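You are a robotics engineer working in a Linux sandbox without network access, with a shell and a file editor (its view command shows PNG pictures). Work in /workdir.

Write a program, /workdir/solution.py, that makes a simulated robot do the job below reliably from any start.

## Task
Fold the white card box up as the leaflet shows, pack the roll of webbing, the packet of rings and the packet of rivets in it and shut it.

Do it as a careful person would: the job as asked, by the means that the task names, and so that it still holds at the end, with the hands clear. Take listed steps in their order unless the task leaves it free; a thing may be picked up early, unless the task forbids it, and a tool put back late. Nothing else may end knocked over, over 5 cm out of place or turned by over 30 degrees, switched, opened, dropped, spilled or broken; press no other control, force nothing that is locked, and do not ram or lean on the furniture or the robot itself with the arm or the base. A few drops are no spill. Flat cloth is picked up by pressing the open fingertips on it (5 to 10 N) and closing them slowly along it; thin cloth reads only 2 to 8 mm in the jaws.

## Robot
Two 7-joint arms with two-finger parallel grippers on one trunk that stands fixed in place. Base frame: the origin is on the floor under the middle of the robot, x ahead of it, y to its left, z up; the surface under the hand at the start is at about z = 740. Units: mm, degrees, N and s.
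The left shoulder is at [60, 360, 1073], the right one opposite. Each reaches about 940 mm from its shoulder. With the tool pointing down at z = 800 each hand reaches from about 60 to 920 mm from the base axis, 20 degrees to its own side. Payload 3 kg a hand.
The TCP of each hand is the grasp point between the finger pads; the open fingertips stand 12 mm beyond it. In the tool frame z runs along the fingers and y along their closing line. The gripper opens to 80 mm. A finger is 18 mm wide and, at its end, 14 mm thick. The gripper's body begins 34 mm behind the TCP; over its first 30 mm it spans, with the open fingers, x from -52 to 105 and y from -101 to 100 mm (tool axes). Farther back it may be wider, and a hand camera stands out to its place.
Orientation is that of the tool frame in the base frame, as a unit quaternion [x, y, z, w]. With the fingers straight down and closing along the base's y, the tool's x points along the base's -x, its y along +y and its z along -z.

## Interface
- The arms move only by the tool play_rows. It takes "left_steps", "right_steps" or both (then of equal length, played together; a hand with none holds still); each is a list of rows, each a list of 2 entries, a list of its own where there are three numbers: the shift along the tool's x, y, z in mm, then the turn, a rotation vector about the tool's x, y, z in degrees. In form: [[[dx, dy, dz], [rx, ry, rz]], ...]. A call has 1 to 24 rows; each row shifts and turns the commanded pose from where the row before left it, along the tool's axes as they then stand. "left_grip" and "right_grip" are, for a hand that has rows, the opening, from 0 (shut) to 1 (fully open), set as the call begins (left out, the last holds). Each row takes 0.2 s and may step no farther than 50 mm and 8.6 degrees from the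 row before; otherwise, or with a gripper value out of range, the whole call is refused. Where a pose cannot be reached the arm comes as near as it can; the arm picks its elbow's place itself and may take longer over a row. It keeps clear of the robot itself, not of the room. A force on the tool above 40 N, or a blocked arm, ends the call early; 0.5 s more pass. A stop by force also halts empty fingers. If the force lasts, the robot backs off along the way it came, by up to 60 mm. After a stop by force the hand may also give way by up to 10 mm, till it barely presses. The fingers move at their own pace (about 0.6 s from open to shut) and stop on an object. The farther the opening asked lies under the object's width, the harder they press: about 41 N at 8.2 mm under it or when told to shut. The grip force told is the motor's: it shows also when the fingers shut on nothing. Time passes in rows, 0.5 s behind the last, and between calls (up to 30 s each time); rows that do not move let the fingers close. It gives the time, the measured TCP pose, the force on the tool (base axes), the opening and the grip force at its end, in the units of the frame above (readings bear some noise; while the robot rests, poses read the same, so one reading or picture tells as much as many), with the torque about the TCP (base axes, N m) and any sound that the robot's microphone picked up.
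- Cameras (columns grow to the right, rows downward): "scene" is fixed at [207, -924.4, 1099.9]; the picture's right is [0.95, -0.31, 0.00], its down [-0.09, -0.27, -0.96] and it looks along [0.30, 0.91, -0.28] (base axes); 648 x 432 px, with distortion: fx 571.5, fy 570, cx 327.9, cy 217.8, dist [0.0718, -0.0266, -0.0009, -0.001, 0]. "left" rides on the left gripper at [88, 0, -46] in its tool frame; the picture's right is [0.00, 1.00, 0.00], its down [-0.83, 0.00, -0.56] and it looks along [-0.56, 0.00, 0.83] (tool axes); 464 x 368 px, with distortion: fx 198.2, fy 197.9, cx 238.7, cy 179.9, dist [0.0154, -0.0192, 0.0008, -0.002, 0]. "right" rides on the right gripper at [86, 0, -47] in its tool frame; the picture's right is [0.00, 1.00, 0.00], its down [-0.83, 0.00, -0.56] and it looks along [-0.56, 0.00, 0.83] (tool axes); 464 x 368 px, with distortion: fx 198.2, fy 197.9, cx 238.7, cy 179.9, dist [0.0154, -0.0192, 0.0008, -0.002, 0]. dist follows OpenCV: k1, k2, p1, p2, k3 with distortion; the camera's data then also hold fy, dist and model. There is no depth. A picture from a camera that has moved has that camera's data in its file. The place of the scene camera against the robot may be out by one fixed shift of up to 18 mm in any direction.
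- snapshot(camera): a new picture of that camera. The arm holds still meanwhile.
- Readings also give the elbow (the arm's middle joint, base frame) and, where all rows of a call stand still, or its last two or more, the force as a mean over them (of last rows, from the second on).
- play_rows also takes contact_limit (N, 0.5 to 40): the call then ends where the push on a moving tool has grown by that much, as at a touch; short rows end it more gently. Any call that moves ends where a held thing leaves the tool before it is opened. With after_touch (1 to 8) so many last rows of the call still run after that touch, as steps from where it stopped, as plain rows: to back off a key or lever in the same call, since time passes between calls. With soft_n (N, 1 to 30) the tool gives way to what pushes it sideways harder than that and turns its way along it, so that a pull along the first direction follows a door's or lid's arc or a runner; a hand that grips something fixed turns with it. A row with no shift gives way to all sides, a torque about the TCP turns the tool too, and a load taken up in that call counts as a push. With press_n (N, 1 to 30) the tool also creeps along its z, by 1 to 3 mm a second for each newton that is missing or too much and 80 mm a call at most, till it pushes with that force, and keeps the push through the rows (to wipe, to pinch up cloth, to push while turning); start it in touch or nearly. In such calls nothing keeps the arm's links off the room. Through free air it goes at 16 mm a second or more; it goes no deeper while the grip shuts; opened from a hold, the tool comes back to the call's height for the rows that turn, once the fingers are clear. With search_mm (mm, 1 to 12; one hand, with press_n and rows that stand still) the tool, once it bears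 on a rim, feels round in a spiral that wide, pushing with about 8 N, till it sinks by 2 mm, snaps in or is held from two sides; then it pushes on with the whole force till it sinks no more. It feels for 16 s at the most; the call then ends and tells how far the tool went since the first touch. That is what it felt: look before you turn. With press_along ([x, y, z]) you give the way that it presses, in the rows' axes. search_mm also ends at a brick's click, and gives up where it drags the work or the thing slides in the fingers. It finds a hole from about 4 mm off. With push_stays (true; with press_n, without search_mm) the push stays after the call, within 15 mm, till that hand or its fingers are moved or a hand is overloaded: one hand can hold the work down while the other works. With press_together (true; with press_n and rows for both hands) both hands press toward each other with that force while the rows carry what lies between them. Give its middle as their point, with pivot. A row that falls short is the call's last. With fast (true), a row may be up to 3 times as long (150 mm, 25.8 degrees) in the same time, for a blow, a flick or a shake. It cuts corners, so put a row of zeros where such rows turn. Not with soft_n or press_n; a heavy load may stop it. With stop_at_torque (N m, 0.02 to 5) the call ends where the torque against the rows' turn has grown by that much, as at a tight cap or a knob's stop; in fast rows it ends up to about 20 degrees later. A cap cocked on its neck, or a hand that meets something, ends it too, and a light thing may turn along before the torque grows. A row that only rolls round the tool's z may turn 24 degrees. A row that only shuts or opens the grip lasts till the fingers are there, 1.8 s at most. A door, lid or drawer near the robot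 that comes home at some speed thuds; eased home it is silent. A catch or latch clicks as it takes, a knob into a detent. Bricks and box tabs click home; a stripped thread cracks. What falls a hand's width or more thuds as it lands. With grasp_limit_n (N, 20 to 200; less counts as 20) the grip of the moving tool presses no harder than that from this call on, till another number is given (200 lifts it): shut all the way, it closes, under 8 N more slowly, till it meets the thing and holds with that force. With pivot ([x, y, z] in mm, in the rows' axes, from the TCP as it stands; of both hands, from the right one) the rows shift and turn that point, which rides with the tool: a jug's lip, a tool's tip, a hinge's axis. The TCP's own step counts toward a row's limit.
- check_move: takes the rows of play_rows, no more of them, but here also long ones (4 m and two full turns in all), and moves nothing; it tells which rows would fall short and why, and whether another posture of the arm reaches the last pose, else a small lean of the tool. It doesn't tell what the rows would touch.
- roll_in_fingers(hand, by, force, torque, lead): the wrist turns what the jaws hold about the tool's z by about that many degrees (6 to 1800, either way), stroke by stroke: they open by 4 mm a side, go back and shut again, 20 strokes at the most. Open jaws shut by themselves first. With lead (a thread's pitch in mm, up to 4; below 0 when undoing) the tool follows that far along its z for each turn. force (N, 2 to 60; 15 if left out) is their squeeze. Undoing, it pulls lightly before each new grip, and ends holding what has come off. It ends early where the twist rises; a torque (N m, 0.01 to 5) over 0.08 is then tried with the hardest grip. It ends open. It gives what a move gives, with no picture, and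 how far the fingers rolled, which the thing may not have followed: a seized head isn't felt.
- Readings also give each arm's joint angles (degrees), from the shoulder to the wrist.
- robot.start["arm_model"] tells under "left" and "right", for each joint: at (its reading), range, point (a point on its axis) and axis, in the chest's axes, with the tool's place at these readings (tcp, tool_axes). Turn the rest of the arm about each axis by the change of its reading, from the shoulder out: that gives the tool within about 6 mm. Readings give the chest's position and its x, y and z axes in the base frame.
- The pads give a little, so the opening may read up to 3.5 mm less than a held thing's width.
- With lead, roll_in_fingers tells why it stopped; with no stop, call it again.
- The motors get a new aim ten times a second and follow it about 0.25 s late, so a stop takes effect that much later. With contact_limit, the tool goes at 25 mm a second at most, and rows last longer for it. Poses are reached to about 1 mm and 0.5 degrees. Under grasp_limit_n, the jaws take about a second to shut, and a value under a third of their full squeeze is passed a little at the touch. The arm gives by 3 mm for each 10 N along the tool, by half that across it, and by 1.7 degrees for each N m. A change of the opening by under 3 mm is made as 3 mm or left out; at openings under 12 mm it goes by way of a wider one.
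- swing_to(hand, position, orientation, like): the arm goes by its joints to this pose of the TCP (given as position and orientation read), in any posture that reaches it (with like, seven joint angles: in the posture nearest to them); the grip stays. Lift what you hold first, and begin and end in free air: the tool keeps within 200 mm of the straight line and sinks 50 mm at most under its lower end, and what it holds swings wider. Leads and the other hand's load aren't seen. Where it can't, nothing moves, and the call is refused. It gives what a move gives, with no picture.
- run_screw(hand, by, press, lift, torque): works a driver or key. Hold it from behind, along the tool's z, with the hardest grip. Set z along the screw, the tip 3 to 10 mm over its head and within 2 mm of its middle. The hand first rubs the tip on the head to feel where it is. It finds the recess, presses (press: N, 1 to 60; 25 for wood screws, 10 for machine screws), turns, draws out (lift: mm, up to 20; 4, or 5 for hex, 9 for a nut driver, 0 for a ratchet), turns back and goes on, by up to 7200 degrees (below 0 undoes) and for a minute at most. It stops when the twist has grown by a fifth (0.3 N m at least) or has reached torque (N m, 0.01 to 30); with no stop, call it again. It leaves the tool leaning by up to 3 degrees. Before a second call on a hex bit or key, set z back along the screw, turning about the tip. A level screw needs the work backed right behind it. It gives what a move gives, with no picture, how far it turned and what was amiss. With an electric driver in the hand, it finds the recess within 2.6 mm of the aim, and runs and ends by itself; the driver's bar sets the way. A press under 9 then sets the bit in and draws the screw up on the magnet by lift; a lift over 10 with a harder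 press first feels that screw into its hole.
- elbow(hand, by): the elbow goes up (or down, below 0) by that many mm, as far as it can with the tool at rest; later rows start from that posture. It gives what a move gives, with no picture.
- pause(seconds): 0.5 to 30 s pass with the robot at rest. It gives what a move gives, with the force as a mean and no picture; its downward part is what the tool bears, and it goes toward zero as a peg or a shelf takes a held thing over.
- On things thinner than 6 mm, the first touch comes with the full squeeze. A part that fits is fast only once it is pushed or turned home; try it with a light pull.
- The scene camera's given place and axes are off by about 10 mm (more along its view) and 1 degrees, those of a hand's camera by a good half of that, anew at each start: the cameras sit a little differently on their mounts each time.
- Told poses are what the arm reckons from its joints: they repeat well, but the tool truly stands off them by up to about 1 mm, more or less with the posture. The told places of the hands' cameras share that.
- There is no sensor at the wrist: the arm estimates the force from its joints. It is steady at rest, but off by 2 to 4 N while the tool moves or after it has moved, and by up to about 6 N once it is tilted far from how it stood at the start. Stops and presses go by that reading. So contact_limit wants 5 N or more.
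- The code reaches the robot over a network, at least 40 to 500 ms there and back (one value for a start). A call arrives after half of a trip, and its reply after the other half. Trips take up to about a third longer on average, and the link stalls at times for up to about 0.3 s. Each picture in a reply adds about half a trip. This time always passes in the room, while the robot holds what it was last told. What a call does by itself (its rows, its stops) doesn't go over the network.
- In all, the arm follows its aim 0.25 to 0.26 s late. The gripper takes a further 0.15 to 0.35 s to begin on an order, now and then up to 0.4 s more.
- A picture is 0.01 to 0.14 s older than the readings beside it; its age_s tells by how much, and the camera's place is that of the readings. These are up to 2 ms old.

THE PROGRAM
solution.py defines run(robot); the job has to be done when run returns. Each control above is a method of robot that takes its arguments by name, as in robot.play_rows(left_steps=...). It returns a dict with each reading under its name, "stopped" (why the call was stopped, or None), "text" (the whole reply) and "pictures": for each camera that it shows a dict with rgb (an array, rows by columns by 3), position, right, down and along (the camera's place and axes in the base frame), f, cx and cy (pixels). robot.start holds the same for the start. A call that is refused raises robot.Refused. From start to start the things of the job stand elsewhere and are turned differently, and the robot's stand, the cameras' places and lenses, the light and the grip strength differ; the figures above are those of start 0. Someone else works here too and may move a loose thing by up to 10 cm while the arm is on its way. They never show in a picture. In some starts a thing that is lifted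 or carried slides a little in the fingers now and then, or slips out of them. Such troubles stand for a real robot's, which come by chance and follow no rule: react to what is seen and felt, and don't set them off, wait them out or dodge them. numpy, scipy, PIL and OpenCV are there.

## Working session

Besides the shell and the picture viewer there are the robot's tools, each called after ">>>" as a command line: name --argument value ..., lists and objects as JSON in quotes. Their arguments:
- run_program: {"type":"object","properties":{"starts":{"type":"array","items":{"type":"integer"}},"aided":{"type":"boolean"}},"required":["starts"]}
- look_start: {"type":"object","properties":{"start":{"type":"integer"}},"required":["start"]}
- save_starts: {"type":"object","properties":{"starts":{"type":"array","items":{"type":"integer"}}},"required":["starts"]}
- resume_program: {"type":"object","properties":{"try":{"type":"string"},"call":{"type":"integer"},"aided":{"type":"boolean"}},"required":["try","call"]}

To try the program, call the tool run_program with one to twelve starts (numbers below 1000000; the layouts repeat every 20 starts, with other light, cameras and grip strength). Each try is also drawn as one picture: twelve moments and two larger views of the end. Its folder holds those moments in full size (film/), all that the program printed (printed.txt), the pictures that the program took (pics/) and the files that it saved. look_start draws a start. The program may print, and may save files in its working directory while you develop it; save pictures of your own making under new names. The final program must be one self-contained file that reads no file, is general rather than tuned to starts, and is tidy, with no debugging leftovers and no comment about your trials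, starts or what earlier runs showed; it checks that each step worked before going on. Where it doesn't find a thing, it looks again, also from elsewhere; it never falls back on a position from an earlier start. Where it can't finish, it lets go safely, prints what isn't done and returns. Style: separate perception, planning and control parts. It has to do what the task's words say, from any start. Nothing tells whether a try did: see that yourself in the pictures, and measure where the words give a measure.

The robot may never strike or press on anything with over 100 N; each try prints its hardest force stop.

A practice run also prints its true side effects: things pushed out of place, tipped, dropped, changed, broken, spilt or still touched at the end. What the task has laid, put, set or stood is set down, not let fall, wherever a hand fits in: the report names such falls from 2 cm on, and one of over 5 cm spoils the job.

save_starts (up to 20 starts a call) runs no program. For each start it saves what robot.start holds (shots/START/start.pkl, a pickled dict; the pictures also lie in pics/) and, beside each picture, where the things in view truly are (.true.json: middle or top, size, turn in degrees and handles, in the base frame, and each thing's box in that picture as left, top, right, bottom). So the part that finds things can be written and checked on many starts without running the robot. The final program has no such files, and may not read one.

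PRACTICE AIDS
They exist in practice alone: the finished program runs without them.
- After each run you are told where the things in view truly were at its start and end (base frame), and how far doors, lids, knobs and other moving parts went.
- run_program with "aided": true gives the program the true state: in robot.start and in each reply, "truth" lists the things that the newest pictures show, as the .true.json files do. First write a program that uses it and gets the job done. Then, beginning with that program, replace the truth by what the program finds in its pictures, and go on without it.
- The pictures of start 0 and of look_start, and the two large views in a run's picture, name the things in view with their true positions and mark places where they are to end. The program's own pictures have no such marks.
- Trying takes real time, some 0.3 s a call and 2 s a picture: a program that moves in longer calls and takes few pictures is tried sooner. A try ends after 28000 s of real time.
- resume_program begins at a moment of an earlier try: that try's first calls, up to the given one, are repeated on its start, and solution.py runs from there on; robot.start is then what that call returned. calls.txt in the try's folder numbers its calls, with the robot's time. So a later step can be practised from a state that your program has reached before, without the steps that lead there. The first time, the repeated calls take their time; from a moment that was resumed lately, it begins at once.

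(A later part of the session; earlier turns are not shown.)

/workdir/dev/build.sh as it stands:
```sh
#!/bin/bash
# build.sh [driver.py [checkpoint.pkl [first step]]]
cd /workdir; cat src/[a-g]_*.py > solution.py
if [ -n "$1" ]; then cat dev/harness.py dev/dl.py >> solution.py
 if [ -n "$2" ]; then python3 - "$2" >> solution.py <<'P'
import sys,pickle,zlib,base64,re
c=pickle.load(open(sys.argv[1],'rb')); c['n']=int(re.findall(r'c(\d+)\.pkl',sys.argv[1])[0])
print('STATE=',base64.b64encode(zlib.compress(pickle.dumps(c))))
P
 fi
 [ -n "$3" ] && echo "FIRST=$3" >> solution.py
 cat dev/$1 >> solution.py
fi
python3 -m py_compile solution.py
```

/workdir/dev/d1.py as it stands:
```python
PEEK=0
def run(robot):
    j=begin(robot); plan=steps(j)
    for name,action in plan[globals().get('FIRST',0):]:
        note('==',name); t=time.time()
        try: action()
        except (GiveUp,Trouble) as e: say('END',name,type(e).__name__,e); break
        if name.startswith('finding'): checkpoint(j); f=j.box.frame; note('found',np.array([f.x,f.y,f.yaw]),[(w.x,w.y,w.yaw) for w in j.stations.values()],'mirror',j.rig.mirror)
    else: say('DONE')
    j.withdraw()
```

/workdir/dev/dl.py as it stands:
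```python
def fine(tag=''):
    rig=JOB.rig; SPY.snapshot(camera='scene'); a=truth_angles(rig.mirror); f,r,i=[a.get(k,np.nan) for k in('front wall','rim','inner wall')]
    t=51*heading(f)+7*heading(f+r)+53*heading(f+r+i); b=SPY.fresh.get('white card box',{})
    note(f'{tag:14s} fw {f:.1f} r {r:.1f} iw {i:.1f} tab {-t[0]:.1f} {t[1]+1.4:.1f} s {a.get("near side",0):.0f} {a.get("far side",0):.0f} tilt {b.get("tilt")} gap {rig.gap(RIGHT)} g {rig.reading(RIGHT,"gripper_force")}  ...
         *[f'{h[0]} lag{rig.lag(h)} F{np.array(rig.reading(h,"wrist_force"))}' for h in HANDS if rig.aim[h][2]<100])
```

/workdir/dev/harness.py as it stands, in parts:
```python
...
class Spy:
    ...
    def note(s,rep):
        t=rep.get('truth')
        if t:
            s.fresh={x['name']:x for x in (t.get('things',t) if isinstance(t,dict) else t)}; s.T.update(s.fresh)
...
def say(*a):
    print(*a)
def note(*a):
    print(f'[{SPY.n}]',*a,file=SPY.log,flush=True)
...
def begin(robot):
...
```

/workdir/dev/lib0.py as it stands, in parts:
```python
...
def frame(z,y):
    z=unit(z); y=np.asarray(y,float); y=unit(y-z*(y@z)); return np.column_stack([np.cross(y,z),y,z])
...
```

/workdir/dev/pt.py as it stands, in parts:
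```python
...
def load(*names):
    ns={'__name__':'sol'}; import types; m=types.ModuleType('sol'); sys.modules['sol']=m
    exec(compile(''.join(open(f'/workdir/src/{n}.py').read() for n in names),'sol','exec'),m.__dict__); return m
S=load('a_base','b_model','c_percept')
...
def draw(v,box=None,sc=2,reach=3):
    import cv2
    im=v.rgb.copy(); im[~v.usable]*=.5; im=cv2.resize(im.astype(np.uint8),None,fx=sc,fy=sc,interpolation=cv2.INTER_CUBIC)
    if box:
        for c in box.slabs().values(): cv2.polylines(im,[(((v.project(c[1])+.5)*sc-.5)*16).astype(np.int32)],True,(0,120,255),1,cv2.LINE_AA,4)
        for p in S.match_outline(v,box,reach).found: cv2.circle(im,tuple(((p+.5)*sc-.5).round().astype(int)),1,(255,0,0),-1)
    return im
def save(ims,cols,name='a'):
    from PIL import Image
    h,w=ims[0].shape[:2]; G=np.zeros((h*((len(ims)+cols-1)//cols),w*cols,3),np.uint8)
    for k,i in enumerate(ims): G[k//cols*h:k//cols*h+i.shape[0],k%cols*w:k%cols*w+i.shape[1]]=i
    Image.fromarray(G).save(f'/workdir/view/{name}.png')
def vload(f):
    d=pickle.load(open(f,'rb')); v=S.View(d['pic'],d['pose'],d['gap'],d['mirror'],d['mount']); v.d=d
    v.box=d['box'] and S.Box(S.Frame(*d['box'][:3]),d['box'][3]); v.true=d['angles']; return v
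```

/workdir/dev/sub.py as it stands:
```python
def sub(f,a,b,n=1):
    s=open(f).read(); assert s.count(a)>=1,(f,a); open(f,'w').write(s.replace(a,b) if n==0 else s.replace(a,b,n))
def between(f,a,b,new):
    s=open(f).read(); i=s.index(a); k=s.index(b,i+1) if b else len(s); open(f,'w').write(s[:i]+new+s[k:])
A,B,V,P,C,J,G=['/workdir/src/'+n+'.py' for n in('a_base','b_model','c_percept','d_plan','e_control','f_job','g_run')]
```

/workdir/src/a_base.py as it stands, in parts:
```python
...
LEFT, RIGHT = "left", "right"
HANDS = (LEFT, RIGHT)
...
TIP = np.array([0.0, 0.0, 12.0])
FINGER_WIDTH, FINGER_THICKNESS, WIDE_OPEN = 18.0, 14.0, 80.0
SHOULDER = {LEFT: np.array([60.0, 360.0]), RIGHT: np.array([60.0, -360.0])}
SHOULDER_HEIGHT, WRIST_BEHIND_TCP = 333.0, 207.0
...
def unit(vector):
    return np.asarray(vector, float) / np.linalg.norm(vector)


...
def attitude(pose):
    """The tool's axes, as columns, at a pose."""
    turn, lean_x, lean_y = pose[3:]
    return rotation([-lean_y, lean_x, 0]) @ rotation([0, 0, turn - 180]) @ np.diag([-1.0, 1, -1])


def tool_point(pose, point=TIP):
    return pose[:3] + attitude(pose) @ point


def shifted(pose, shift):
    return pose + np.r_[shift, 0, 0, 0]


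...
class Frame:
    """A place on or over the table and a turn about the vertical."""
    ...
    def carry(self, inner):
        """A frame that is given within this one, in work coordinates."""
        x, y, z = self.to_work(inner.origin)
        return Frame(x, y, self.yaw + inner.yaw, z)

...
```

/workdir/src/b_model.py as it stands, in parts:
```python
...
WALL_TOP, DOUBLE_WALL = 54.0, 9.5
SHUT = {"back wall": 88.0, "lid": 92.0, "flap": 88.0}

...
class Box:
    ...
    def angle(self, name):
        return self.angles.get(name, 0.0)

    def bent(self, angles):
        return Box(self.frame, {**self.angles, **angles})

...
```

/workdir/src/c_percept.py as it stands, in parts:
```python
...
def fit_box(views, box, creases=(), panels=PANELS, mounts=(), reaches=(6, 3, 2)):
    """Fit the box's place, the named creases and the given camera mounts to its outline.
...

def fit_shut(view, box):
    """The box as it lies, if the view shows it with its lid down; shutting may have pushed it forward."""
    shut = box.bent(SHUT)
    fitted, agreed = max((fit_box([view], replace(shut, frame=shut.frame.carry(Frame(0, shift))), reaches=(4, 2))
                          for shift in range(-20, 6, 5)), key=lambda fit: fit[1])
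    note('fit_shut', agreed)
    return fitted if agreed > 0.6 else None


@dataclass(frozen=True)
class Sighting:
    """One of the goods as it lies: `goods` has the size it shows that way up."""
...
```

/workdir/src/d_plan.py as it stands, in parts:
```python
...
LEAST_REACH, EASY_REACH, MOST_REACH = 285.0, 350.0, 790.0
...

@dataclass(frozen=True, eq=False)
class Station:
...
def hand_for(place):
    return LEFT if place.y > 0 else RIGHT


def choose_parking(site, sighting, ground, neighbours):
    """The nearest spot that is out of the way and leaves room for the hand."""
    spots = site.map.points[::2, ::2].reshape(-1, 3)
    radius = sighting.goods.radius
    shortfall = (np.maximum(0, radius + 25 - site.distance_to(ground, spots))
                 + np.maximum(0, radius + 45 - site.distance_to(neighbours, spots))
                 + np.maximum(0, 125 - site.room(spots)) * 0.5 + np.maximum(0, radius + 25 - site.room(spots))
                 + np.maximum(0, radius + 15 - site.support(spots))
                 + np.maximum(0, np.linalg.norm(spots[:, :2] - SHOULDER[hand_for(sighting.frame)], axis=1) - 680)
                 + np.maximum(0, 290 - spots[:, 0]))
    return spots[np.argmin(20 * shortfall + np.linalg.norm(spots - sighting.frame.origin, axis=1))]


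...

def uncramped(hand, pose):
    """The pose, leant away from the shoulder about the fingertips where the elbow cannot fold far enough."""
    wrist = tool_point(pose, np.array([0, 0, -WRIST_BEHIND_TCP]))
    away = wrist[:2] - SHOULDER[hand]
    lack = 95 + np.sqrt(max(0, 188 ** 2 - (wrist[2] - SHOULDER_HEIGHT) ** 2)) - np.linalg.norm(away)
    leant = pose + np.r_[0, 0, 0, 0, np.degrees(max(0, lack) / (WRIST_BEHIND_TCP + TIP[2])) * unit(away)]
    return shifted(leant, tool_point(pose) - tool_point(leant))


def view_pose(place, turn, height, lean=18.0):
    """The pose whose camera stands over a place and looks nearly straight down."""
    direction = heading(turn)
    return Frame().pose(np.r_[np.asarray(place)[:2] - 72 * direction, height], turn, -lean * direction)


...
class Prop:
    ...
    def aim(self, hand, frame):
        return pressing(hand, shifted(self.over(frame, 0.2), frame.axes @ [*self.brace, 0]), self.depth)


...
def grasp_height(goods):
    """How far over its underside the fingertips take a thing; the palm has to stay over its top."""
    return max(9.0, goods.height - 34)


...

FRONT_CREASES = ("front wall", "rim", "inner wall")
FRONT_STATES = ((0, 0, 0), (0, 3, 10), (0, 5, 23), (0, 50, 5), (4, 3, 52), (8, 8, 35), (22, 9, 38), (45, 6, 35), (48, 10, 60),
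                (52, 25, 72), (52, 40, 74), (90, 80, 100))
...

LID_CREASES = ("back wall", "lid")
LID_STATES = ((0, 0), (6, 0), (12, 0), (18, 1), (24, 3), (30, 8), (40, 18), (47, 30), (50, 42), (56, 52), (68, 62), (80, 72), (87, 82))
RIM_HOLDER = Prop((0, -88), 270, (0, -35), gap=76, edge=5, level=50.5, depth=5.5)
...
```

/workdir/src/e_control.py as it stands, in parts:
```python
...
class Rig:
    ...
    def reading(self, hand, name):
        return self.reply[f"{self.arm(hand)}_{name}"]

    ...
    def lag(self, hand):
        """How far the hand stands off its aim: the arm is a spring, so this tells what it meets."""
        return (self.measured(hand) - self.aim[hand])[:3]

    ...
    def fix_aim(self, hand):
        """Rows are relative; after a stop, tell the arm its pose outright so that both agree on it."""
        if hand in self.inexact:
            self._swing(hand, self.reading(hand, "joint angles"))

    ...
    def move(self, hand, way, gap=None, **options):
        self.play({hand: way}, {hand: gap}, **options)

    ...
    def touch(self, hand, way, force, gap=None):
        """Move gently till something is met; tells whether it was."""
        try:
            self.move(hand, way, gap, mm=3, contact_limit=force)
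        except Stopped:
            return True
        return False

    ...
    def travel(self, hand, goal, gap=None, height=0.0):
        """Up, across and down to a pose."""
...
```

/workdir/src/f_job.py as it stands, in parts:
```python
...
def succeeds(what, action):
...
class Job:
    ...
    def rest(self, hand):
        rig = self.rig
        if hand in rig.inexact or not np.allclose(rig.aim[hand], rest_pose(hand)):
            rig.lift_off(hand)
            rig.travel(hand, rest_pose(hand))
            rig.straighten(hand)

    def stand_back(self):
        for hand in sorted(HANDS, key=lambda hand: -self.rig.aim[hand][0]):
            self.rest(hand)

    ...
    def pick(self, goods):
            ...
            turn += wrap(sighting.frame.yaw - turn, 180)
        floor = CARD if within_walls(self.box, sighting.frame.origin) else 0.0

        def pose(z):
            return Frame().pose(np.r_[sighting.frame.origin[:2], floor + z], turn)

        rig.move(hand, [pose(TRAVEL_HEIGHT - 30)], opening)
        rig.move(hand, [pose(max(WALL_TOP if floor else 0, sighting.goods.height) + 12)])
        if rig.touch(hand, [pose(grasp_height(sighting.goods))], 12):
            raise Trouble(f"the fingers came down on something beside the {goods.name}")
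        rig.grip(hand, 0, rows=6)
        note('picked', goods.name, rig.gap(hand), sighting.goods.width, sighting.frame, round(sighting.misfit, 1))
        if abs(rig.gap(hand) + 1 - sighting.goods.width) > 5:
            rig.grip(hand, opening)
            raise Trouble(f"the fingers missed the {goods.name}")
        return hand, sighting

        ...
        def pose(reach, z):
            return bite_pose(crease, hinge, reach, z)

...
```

```bash
cd /workdir; cat > dev/d3.py <<'E'
def make(extra_hi,extra_lo):
    def unc(hand, pose):
        wrist = tool_point(pose, np.array([0, 0, -WRIST_BEHIND_TCP]))
        away = wrist[:2] - SHOULDER[hand]
        least = 188 + np.interp(pose[2],[25,120],[extra_lo,extra_hi])
        lack = 95 + np.sqrt(max(0, least ** 2 - (wrist[2] - SHOULDER_HEIGHT) ** 2)) - np.linalg.norm(away)
        leant = pose + np.r_[0, 0, 0, 0, np.degrees(max(0, lack) / (WRIST_BEHIND_TCP + TIP[2])) * unit(away)]
        return shifted(leant, tool_point(pose) - tool_point(leant))
    return unc
def run(robot):
    global uncramped
    j=begin(robot); rig=j.rig
    for h in HANDS: rig.fix_aim(h)
    j.stand_back()
    q=lambda: np.round(rig.reading(RIGHT,'joint angles')).astype(int)
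    for hi,lo in ((0,0),(50,0),(50,20),(70,35)):
        uncramped=make(hi,lo); say('--',hi,lo)
        for (x,y),turn in (((301,-480),225),((301,-480),150),((290,-288),180),((265,-360),260)):
            out=[]
            try:
                rig.travel(RIGHT,Frame().pose([x,y,110],turn),80); out.append(q())
                rig.move(RIGHT,[Frame().pose([x,y,32],turn)]); 
                rig.move(RIGHT,[Frame().pose([x,y,9],turn)],mm=4); out.append(q()); out.append(np.round(rig.aim[RIGHT][4:])); out.append(rig.lag(RIGHT))
                rig.move(RIGHT,[Frame().pose([x,y,75],turn)],mm=20); out.append(q())
            except Trouble as t: out.append('FAIL')
            say(x,y,turn,*out)
            for _ in range(3):
                if succeeds('rest',lambda:j.rest(RIGHT)): break
E
bash dev/build.sh d3.py
```

```text
(no output)
```

>>> run_program --starts '[2]' --aided true

```text
start 2: the program ran to its end; ended at 222 s after 120 calls; force stops 0; side effects: none; picture: runs/098_start2/film.png
truly, at the start (base frame, mm): white card box middle [535.0, -139.0, 741.0], turned 12.0 degrees; roll of webbing middle [731.0, -374.0, 750.0], turned 117.0 degrees; white card box inside top [535.0, -137.0, 743.0], turned 12.0 degrees; packet of rings middle [555.0, -487.0, 750.0], turned -157.0 degrees; packet of rivets middle [637.0, 241.0, 750.0], turned -74.0 degrees; white card box right lid wing middle [595.0, 101.0, 741.0], turned to 0.0 degrees (shut 90.0, open 0.0); white card box left front ear middle [443.0, -273.0, 741.0], turned to -0.0 degrees (shut 90.0, open 0.0); white card box right back ear middle [627.0, -6.0, 741.0], turned to 0.0 degrees (shut 90.0, open 0.0); white card box lid middle [491.0, 76.0, 741.0], turned to 0.0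 degrees (shut 90.0, open 0.0); white card box inner wall middle [569.0, -305.0, 741.0], turned to -0.0 degrees (shut 90.0, open 0.0); white card box wall top middle [564.0, -277.0, 741.0], turned to -0.0 degrees (shut 90.0, open 0.0); white card box lid flap middle [470.0, 176.0, 741.0], turned to 0.0 degrees (shut 90.0, open 0.0); white card box front wall middle [558.0, -249.0, 741.0], turned to -0.0 degrees (shut 90.0, open 0.0); white card box back wall middle [513.0, -29.0, 741.0], turned to -0.0 degrees (shut 90.0, open 0.0); white card box left side middle [420.0, -162.0, 741.0], turned to 0.0 degrees (shut 90.0, open 0.0); white card box left lid wing middle [386.0, 58.0, 741.0], turned to 0.0 degrees (shut 90.0, open 0.0)
truly, at the end (base frame, mm): white card box middle [535.0, -139.0, 741.0], turned 12.0 degrees; roll of webbing middle [731.0, -374.0, 750.0], turned 117.0 degrees; white card box inside top [535.0, -137.0, 743.0], turned 12.0 degrees; packet of rings middle [555.0, -487.0, 750.0], turned -157.0 degrees; packet of rivets middle [637.0, 241.0, 750.0], turned -74.0 degrees; white card box left front ear middle [443.0, -273.0, 741.0], turned to -0.0 degrees (shut 90.0, open 0.0); white card box inner wall middle [569.0, -305.0, 741.0], turned to -0.0 degrees (shut 90.0, open 0.0); white card box wall top middle [564.0, -277.0, 741.0], turned to -0.0 degrees (shut 90.0, open 0.0); white card box front wall middle [558.0, -249.0, 741.0], turned to -0.0 degrees (shut 90.0, open 0.0); white card box lid flap middle [470.0, 176.0, 741.0], turned to 0.0 degrees (shut 90.0, open 0.0); white card box left side middle [420.0, -162.0, 741.0], turned to 0.0 degrees (shut 90.0, open 0.0); white card box right front ear middle [672.0, -226.0, 741.0], turned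 to -0.0 degrees (shut 90.0, open 0.0); white card box right lid wing middle [595.0, 101.0, 741.0], turned to 0.0 degrees (shut 90.0, open 0.0); white card box lid middle [491.0, 76.0, 741.0], turned to 0.0 degrees (shut 90.0, open 0.0); white card box right side middle [650.0, -115.0, 741.0], turned to 0.0 degrees (shut 90.0, open 0.0); white card box left lid wing middle [386.0, 58.0, 741.0], turned to 0.0 degrees (shut 90.0, open 0.0)
truly, parts that move: white card box right lid wing turns from 90 (shut) to 0 (open) degrees: 0 at the start, 0 to 0 on the way, 0 at the end; white card box left front ear turns from 90 (shut) to 0 (open) degrees: -0 at the start, -0 to -0 on the way, -0 at the end; white card box right back ear turns from 90 (shut) to 0 (open) degrees: 0 at the start, 0 to 0 on the way, 0 at the end; white card box lid turns from 90 (shut) to 0 (open) degrees: 0 at the start, 0 to 0 on the way, 0 at the end; white card box inner wall turns from 90 (shut) to 0 (open) degrees: -0 at the start, -0 to -0 on the way, -0 at the end; white card box wall top turns from 90 (shut) to 0 (open) degrees: -0 at the start, -0 to -0 on the way, -0 at the end; white card box lid flap turns from 90 (shut) to 0 (open) degrees: 0 at the start, 0 to 0 on the way, 0 at the end; white card box front wall turns from 90 (shut) to 0 (open) degrees: -0 at the start, -0 to -0 on the way, -0 at the end
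-- 0 0
[8] STOP [] right hand out of reach, approached as far as the arm can: row 1 (row 1: the arm would meet the robot's body; short by 21.0 mm and 1.0 degre
301 -480 225 [ 19 -30 -62 174 -50  36 -39] FAIL
[15] STOP [] right hand out of reach, approached as far as the arm can: row 1 (row 1: the arm would meet the robot's body; short by 21.0 mm and 1.0 degre
301 -480 150 [ 19 -30 -62 174 -50  36  36] FAIL
290 -288 180 [-31 -37  66 174  49  49 -16] [-90 -23 134 167  93  18 -48] [2. 1.] [-0.   0.3 -0.2] [-40 -27  77 174  54  36 -17]
265 -360 260 [ -49  -37   64  174   42   57 -110] [ -98  -25  124  171   77   26 -131] [12.  0.] [0.  0.3 0.2] [ -60  -32   79  174   50   48 -113]
-- 50 0
301 -480 225 [ -8 -13 -21 168  -7  42 -66] [   3   17   -9  164   88    3 -139] [0. 0.] [-0.3 -0.1  0.5] [  82   44  -88  166   67   53 -116]
301 -480 150 [-15 -13 -12 168  -4  42   6] [-115  -40  118  164   99   35  -61] [0. 0.] [-0.3  0.3 -0.1] [-98 -38  90 166  62  48 -38]
290 -288 180 [-13 -15  34 167  11  50   9] [-64 -43 116 168 100  40 -45] [2. 1.] [-0.2 -0.2 -0.1] [-54 -43  90 166  59  57 -23]
265 -360 260 [-10 -11  10 167   2  58 -82] [ -77  -48  113  170   90   50 -135] [12.  0.] [-0.1  0.2  0.5] [ -73  -49   93  166   57   69 -122]
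-- 50 20
301 -480 225 [ -8 -13 -21 168  -8  42 -66] [-31  14  12 173  29  -6 -93] [ 1. -1.] [0.3 0.2 0.6] [ -4  -7 -25 170  -7  28 -67]
301 -480 150 [-15 -13 -13 168  -4  41   6] [-30  14   8 174  17  -6  -9] [ 1. -1.] [ 0.1  0.2 -0.3] [ -7  -6 -21 170  -5  29   7]
290 -288 180 [  8 -12  11 167   3  49  15] [  4  11   5 173 -27   5  36] [8. 3.] [-0.3  0.6 -0.1] [ -9  -7  29 170   7  37  13]
265 -360 260 [ 12 -11 -12 167  -3  57 -78] [  38   11  -28  173   30   17 -100] [18.  0.] [-0.1  0.2  0.2] [ 43  -7 -46 169  -8  46 -74]
-- 70 35
301 -480 225 [ -5 -10 -23 164  -6  47 -67] [-15  13  -4 170  27   4 -90] [ 5. -3.] [ 0.2  0.1 -0.2] [  0  -4 -27 167  -4  35 -68]
301 -480 150 [-15  -9 -12 164  -3  47   6] [-22  12   0 172  15   2  -7] [ 5. -3.] [-0.2  0.5  0.6] [-12  -4 -15 167  -2  35   5]
290 -288 180 [  7  -9  10 164   2  54  16] [  8  10   6 172  -8  12  23] [13.  4.] [-0.3 -0.1  0.3] [  6  -4  11 166   1  42  17]
265 -360 260 [ 10  -7 -10 163  -1  62 -79] [ 10  10  -8 172   5  21 -83] [23.  0.] [0.4 0.1 0.3] [ 10  -2 -10 166  -1  51 -80]
```

```bash
cd /workdir/dev; cat > e1.py <<'E'
from sub import *
between(P,'def uncramped','def view_pose','''def uncramped(hand, pose):
    """The pose, leant away from the shoulder about the fingertips where the elbow would have to fold too far."""
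    wrist = tool_point(pose, np.array([0, 0, -WRIST_BEHIND_TCP]))
    away = wrist[:2] - SHOULDER[hand]
    span = np.interp(pose[2], [25, 120], [208, 240])
    lack = 95 + np.sqrt(max(0, span ** 2 - (wrist[2] - SHOULDER_HEIGHT) ** 2)) - np.linalg.norm(away)
    leant = pose + np.r_[0, 0, 0, 0, np.degrees(max(0, lack) / (WRIST_BEHIND_TCP + TIP[2])) * unit(away)]
    return shifted(leant, tool_point(pose) - tool_point(leant))


''')
sub(P,'''    radius = sighting.goods.radius
    shortfall = (''','''    radius = sighting.goods.radius
    reaches = np.array([np.linalg.norm(spots[:, :2] - SHOULDER[hand], axis=1) for hand in HANDS])
    shortfall = (''')
sub(P,'''                 + np.maximum(0, np.linalg.norm(spots[:, :2] - SHOULDER[hand_for(sighting.frame)], axis=1) - 680)
                 + np.maximum(0, 290 - spots[:, 0]))''','''                 + np.maximum(0, reaches[HANDS.index(hand_for(sighting.frame))] - 680)
                 + np.maximum(0, EASY_REACH - reaches.min(axis=0)) * 0.5 + np.maximum(0, 290 - spots[:, 0]))''')
sub(J,'''        if rig.touch(hand, [pose(grasp_height(sighting.goods))], 12):''','''        tilt = abs(attitude(uncramped(hand, pose(0)))[2, 1])
        if rig.touch(hand, [pose(max(grasp_height(sighting.goods), 3 + tilt * (opening / 2 + FINGER_THICKNESS)))], 12):''')
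E
python3 e1.py; cat pt.py; grep -n -e fit_shut -e 'lid seen' -e 'peek down' ../runs/090_start5/log.txt ../runs/090_start19/log.txt | cut -c1-200; ls ../runs/*/v5[0-9][0-9].pkl | tail -20
```

```text
import pickle,sys,time,json,numpy as np
np.set_printoptions(precision=2,suppress=True,linewidth=200)
def load(*names):
    ns={'__name__':'sol'}; import types; m=types.ModuleType('sol'); sys.modules['sol']=m
    exec(compile(''.join(open(f'/workdir/src/{n}.py').read() for n in names),'sol','exec'),m.__dict__); return m
S=load('a_base','b_model','c_percept')
from scipy.spatial.transform import Rotation as Rot
def pose_of(rep,k,m=1):
    M=np.diag([1.,m,1]); p=M@np.array(rep[k+'_position'],float)-[0,0,740]; R=M@Rot.from_quat(rep[k+'_orientation']).as_matrix()@M
    u=-R[:,2]; t=np.hypot(*u[:2]); l=u[:2]/max(t,1e-9)*np.degrees(np.arctan2(t,u[2]))
    x=S.rotation([-l[1],l[0],0]).T@R[:,0]; return np.r_[p,S.bearing(x),l]
def view(f,mounts,m=1):
    p,t,rep=pickle.load(open(f,'rb'))
    if 'left_position' not in rep:
        n=f.split('/')[-1][:-4]; k='left' if n[0]=='l' or n[1]=='L' else 'right'
        R=np.array([p['right'],p['down'],p['along']]).T@np.array([[0,1,0],[-.828,0,-.561],[-.561,0,.828]])
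        rep={k+'_position':p['position']-R@[86,0,-46],k+'_orientation':Rot.from_matrix(R).as_quat(),k+'_finger_gap':80 if n in('l1','r1','cL0','cF0') else 0}
    else: k=min(('left','right'),key=lambda k:np.linalg.norm(np.array(rep[k+'_position'])-p['position']))
    v=S.View(p,pose_of(rep,k,m),rep[k+'_finger_gap'],m,mounts[k]); v.truth={x['name']:x for x in (t.get('things',t) if isinstance(t,dict) else t or [])}; return v
def draw(v,box=None,sc=2,reach=3):
    import cv2
    im=v.rgb.copy(); im[~v.usable]*=.5; im=cv2.resize(im.astype(np.uint8),None,fx=sc,fy=sc,interpolation=cv2.INTER_CUBIC)
    if box:
        for c in box.slabs().values(): cv2.polylines(im,[(((v.project(c[1])+.5)*sc-.5)*16).astype(np.int32)],True,(0,120,255),1,cv2.LINE_AA,4)
        for p in S.match_outline(v,box,reach).found: cv2.circle(im,tuple(((p+.5)*sc-.5).round().astype(int)),1,(255,0,0),-1)
    return im
def save(ims,cols,name='a'):
    from PIL import Image
    h,w=ims[0].shape[:2]; G=np.zeros((h*((len(ims)+cols-1)//cols),w*cols,3),np.uint8)
    for k,i in enumerate(ims): G[k//cols*h:k//cols*h+i.shape[0],k%cols*w:k%cols*w+i.shape[1]]=i
    Image.fromarray(G).save(f'/workdir/view/{name}.png')
def vload(f):
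    d=pickle.load(open(f,'rb')); v=S.View(d['pic'],d['pose'],d['gap'],d['mirror'],d['mount']); v.d=d
    v.box=d['box'] and S.Box(S.Frame(*d['box'][:3]),d['box'][3]); v.true=d['angles']; return v
../runs/090_start5/log.txt:84:[548] fit_shut 0.7152777777777778
../runs/090_start5/log.txt:85:[552] fit_shut 0.6021505376344086
../runs/090_start19/log.txt:81:[526] fit_shut 0.8195488721804511
../runs/090_start19/log.txt:82:[530] fit_shut 0.9787234042553191
../runs/090_start1/v545.pkl
../runs/090_start1/v549.pkl
../runs/090_start1/v553.pkl
../runs/090_start1/v554.pkl
../runs/090_start1/v558.pkl
../runs/090_start1/v566.pkl
../runs/090_start1/v570.pkl
../runs/090_start1/v574.pkl
../runs/090_start1/v575.pkl
../runs/090_start1/v579.pkl
../runs/090_start1/v587.pkl
../runs/090_start1/v591.pkl
../runs/090_start1/v595.pkl
../runs/090_start1/v596.pkl
../runs/090_start19/v526.pkl
../runs/090_start19/v530.pkl
../runs/090_start5/v503.pkl
../runs/090_start5/v520.pkl
../runs/090_start5/v548.pkl
../runs/090_start5/v552.pkl
```

```bash
cd /workdir/dev; cat > t1.py <<'E'
from pt import *
import glob
S.note=lambda *a:None
ims=[]
fs=[]
for f in sorted(glob.glob('../runs/0[6-9]*/v*.pkl')):
    try: d=pickle.load(open(f,'rb'))
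    except Exception: continue
    if d.get('angles',{}).get('lid',0)>60: fs.append(f)
for f in fs:
    v=vload(f); t=v.true
    shut=v.box.bent(S.SHUT)
    fits=[S.fit_box([v], S.replace(shut, frame=shut.frame.carry(S.Frame(0, s))), reaches=(4, 2)) for s in range(-20,6,5)]
    b,a=max(fits,key=lambda x:x[1])
    b2,a2=S.fit_box([v],b,creases=['back wall','lid'],reaches=(3,2))
    tf=v.d['truth'].get('white card box')
    print(f[8:],round(v.hand_pose[2]),'true',t.get('back wall'),t.get('lid'),t.get('flap'),'agreed',round(a,2),round(a2,2),round(b2.angle('back wall'),1),round(b2.angle('lid'),1),tf and np.round([b2.frame.x-tf['centre'][0],b2.frame.y-tf['centre'][1]*v.d['mirror']],1))
    if '090_start5' in f: ims+= [draw(v,b),draw(v,b2)]
save(ims,2)
E
python3 t1.py
```

```text
072_start4/v321.pkl 262 true 87.5 92.0 87.7 agreed 0.78 0.78 88.4 92.2 [ 3.7 -1.5]
073_start4/v359.pkl 263 true 87.5 92.1 87.6 agreed 0.79 0.77 88.9 92.3 [-1.5 -0.5]
073_start4/v362.pkl 153 true 87.5 92.1 87.6 agreed 0.97 0.97 88.2 92.0 [-1.4 -0.8]
081_start13/v438.pkl 262 true 87.6 93.2 86.6 agreed 0.82 0.8 87.8 92.0 [ 3.2 -1.3]
081_start13/v441.pkl 152 true 87.6 93.2 86.6 agreed 0.97 0.99 87.2 92.0 [-3.3 -0.8]
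084_start6/v521.pkl 262 true 88.6 93.8 86.2 agreed 0.75 0.76 88.5 92.0 [-3.8 -0.6]
084_start6/v524.pkl 152 true 88.6 93.8 86.2 agreed 0.87 0.86 88.1 92.0 [-4.2 -0.6]
084_start7/v429.pkl 261 true 87.6 92.9 86.9 agreed 0.72 0.71 87.7 92.0 [ 3.1 -1.4]
084_start7/v432.pkl 152 true 87.6 92.9 86.9 agreed 0.95 0.95 87.8 92.0 [-2.8 -0.7]
090_start19/v526.pkl 262 true 87.6 93.1 86.7 agreed 0.82 0.81 88.2 92.0 [-4.7  2. ]
090_start19/v530.pkl 152 true 87.6 93.1 86.7 agreed 0.98 0.98 88.4 92.0 [-5.   2.1]
090_start5/v548.pkl 261 true 89.6 92.7 87.5 agreed 0.72 0.73 89.8 92.0 [-3.3  1.3]
090_start5/v552.pkl 152 true 89.6 92.7 87.5 agreed 0.6 0.97 90.2 92.0 [-3.5  2.1]
```

View /workdir/view/a.png

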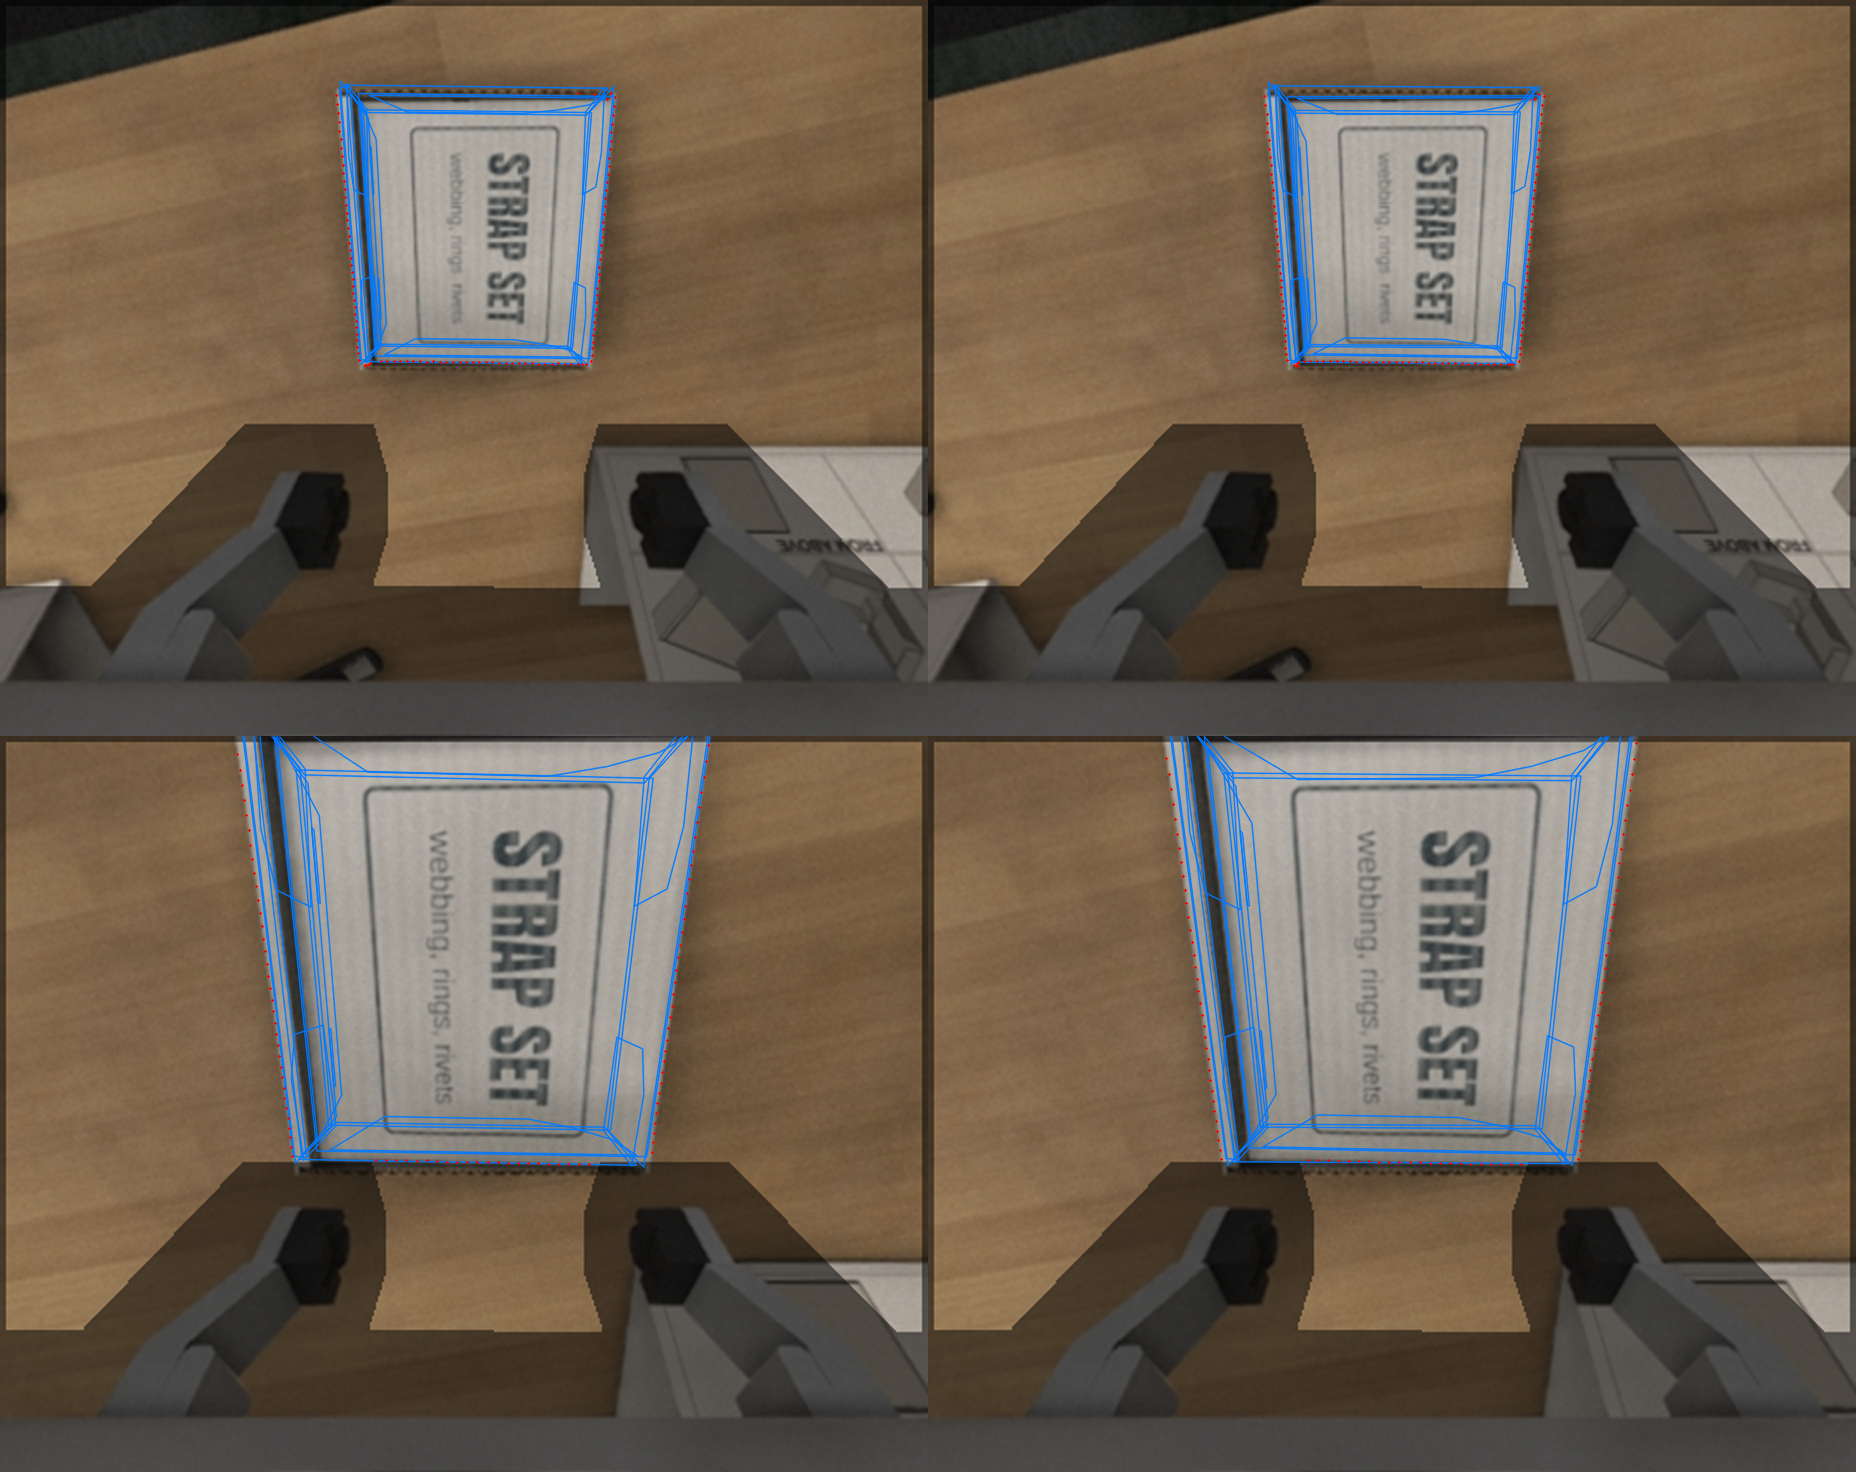

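```bash
cd /workdir/dev; cat > e1.py <<'E'
from sub import *
between(V,'def fit_shut','@dataclass','''def fit_shut(view, box):
    """The box as it lies, if the view shows it with its lid down; shutting may have pushed it forward."""
    shut = box.bent(SHUT)
    nearest, _ = max((fit_box([view], replace(shut, frame=shut.frame.carry(Frame(0, shift))), reaches=(4, 2))
                      for shift in range(-20, 6, 5)), key=lambda fit: fit[1])
    fitted, agreed = fit_box([view], nearest, creases=LID_CREASES, reaches=(3, 2))
    note('fit_shut', agreed, [round(fitted.angle(k), 1) for k in LID_CREASES])
    return fitted if agreed > 0.6 and sum(map(fitted.angle, LID_CREASES)) > 177 else None


''')
sub(P,'LID_CREASES = ("back wall", "lid")\n','')
sub(P,'FRONT_CREASES = ("front wall", "rim", "inner wall")\n','')
sub(B,'SHUT = {','FRONT_CREASES, LID_CREASES = ("front wall", "rim", "inner wall"), ("back wall", "lid")\nSHUT = {')
E
python3 e1.py; cd ..; bash dev/build.sh d1.py
```

```text
(no output)
```

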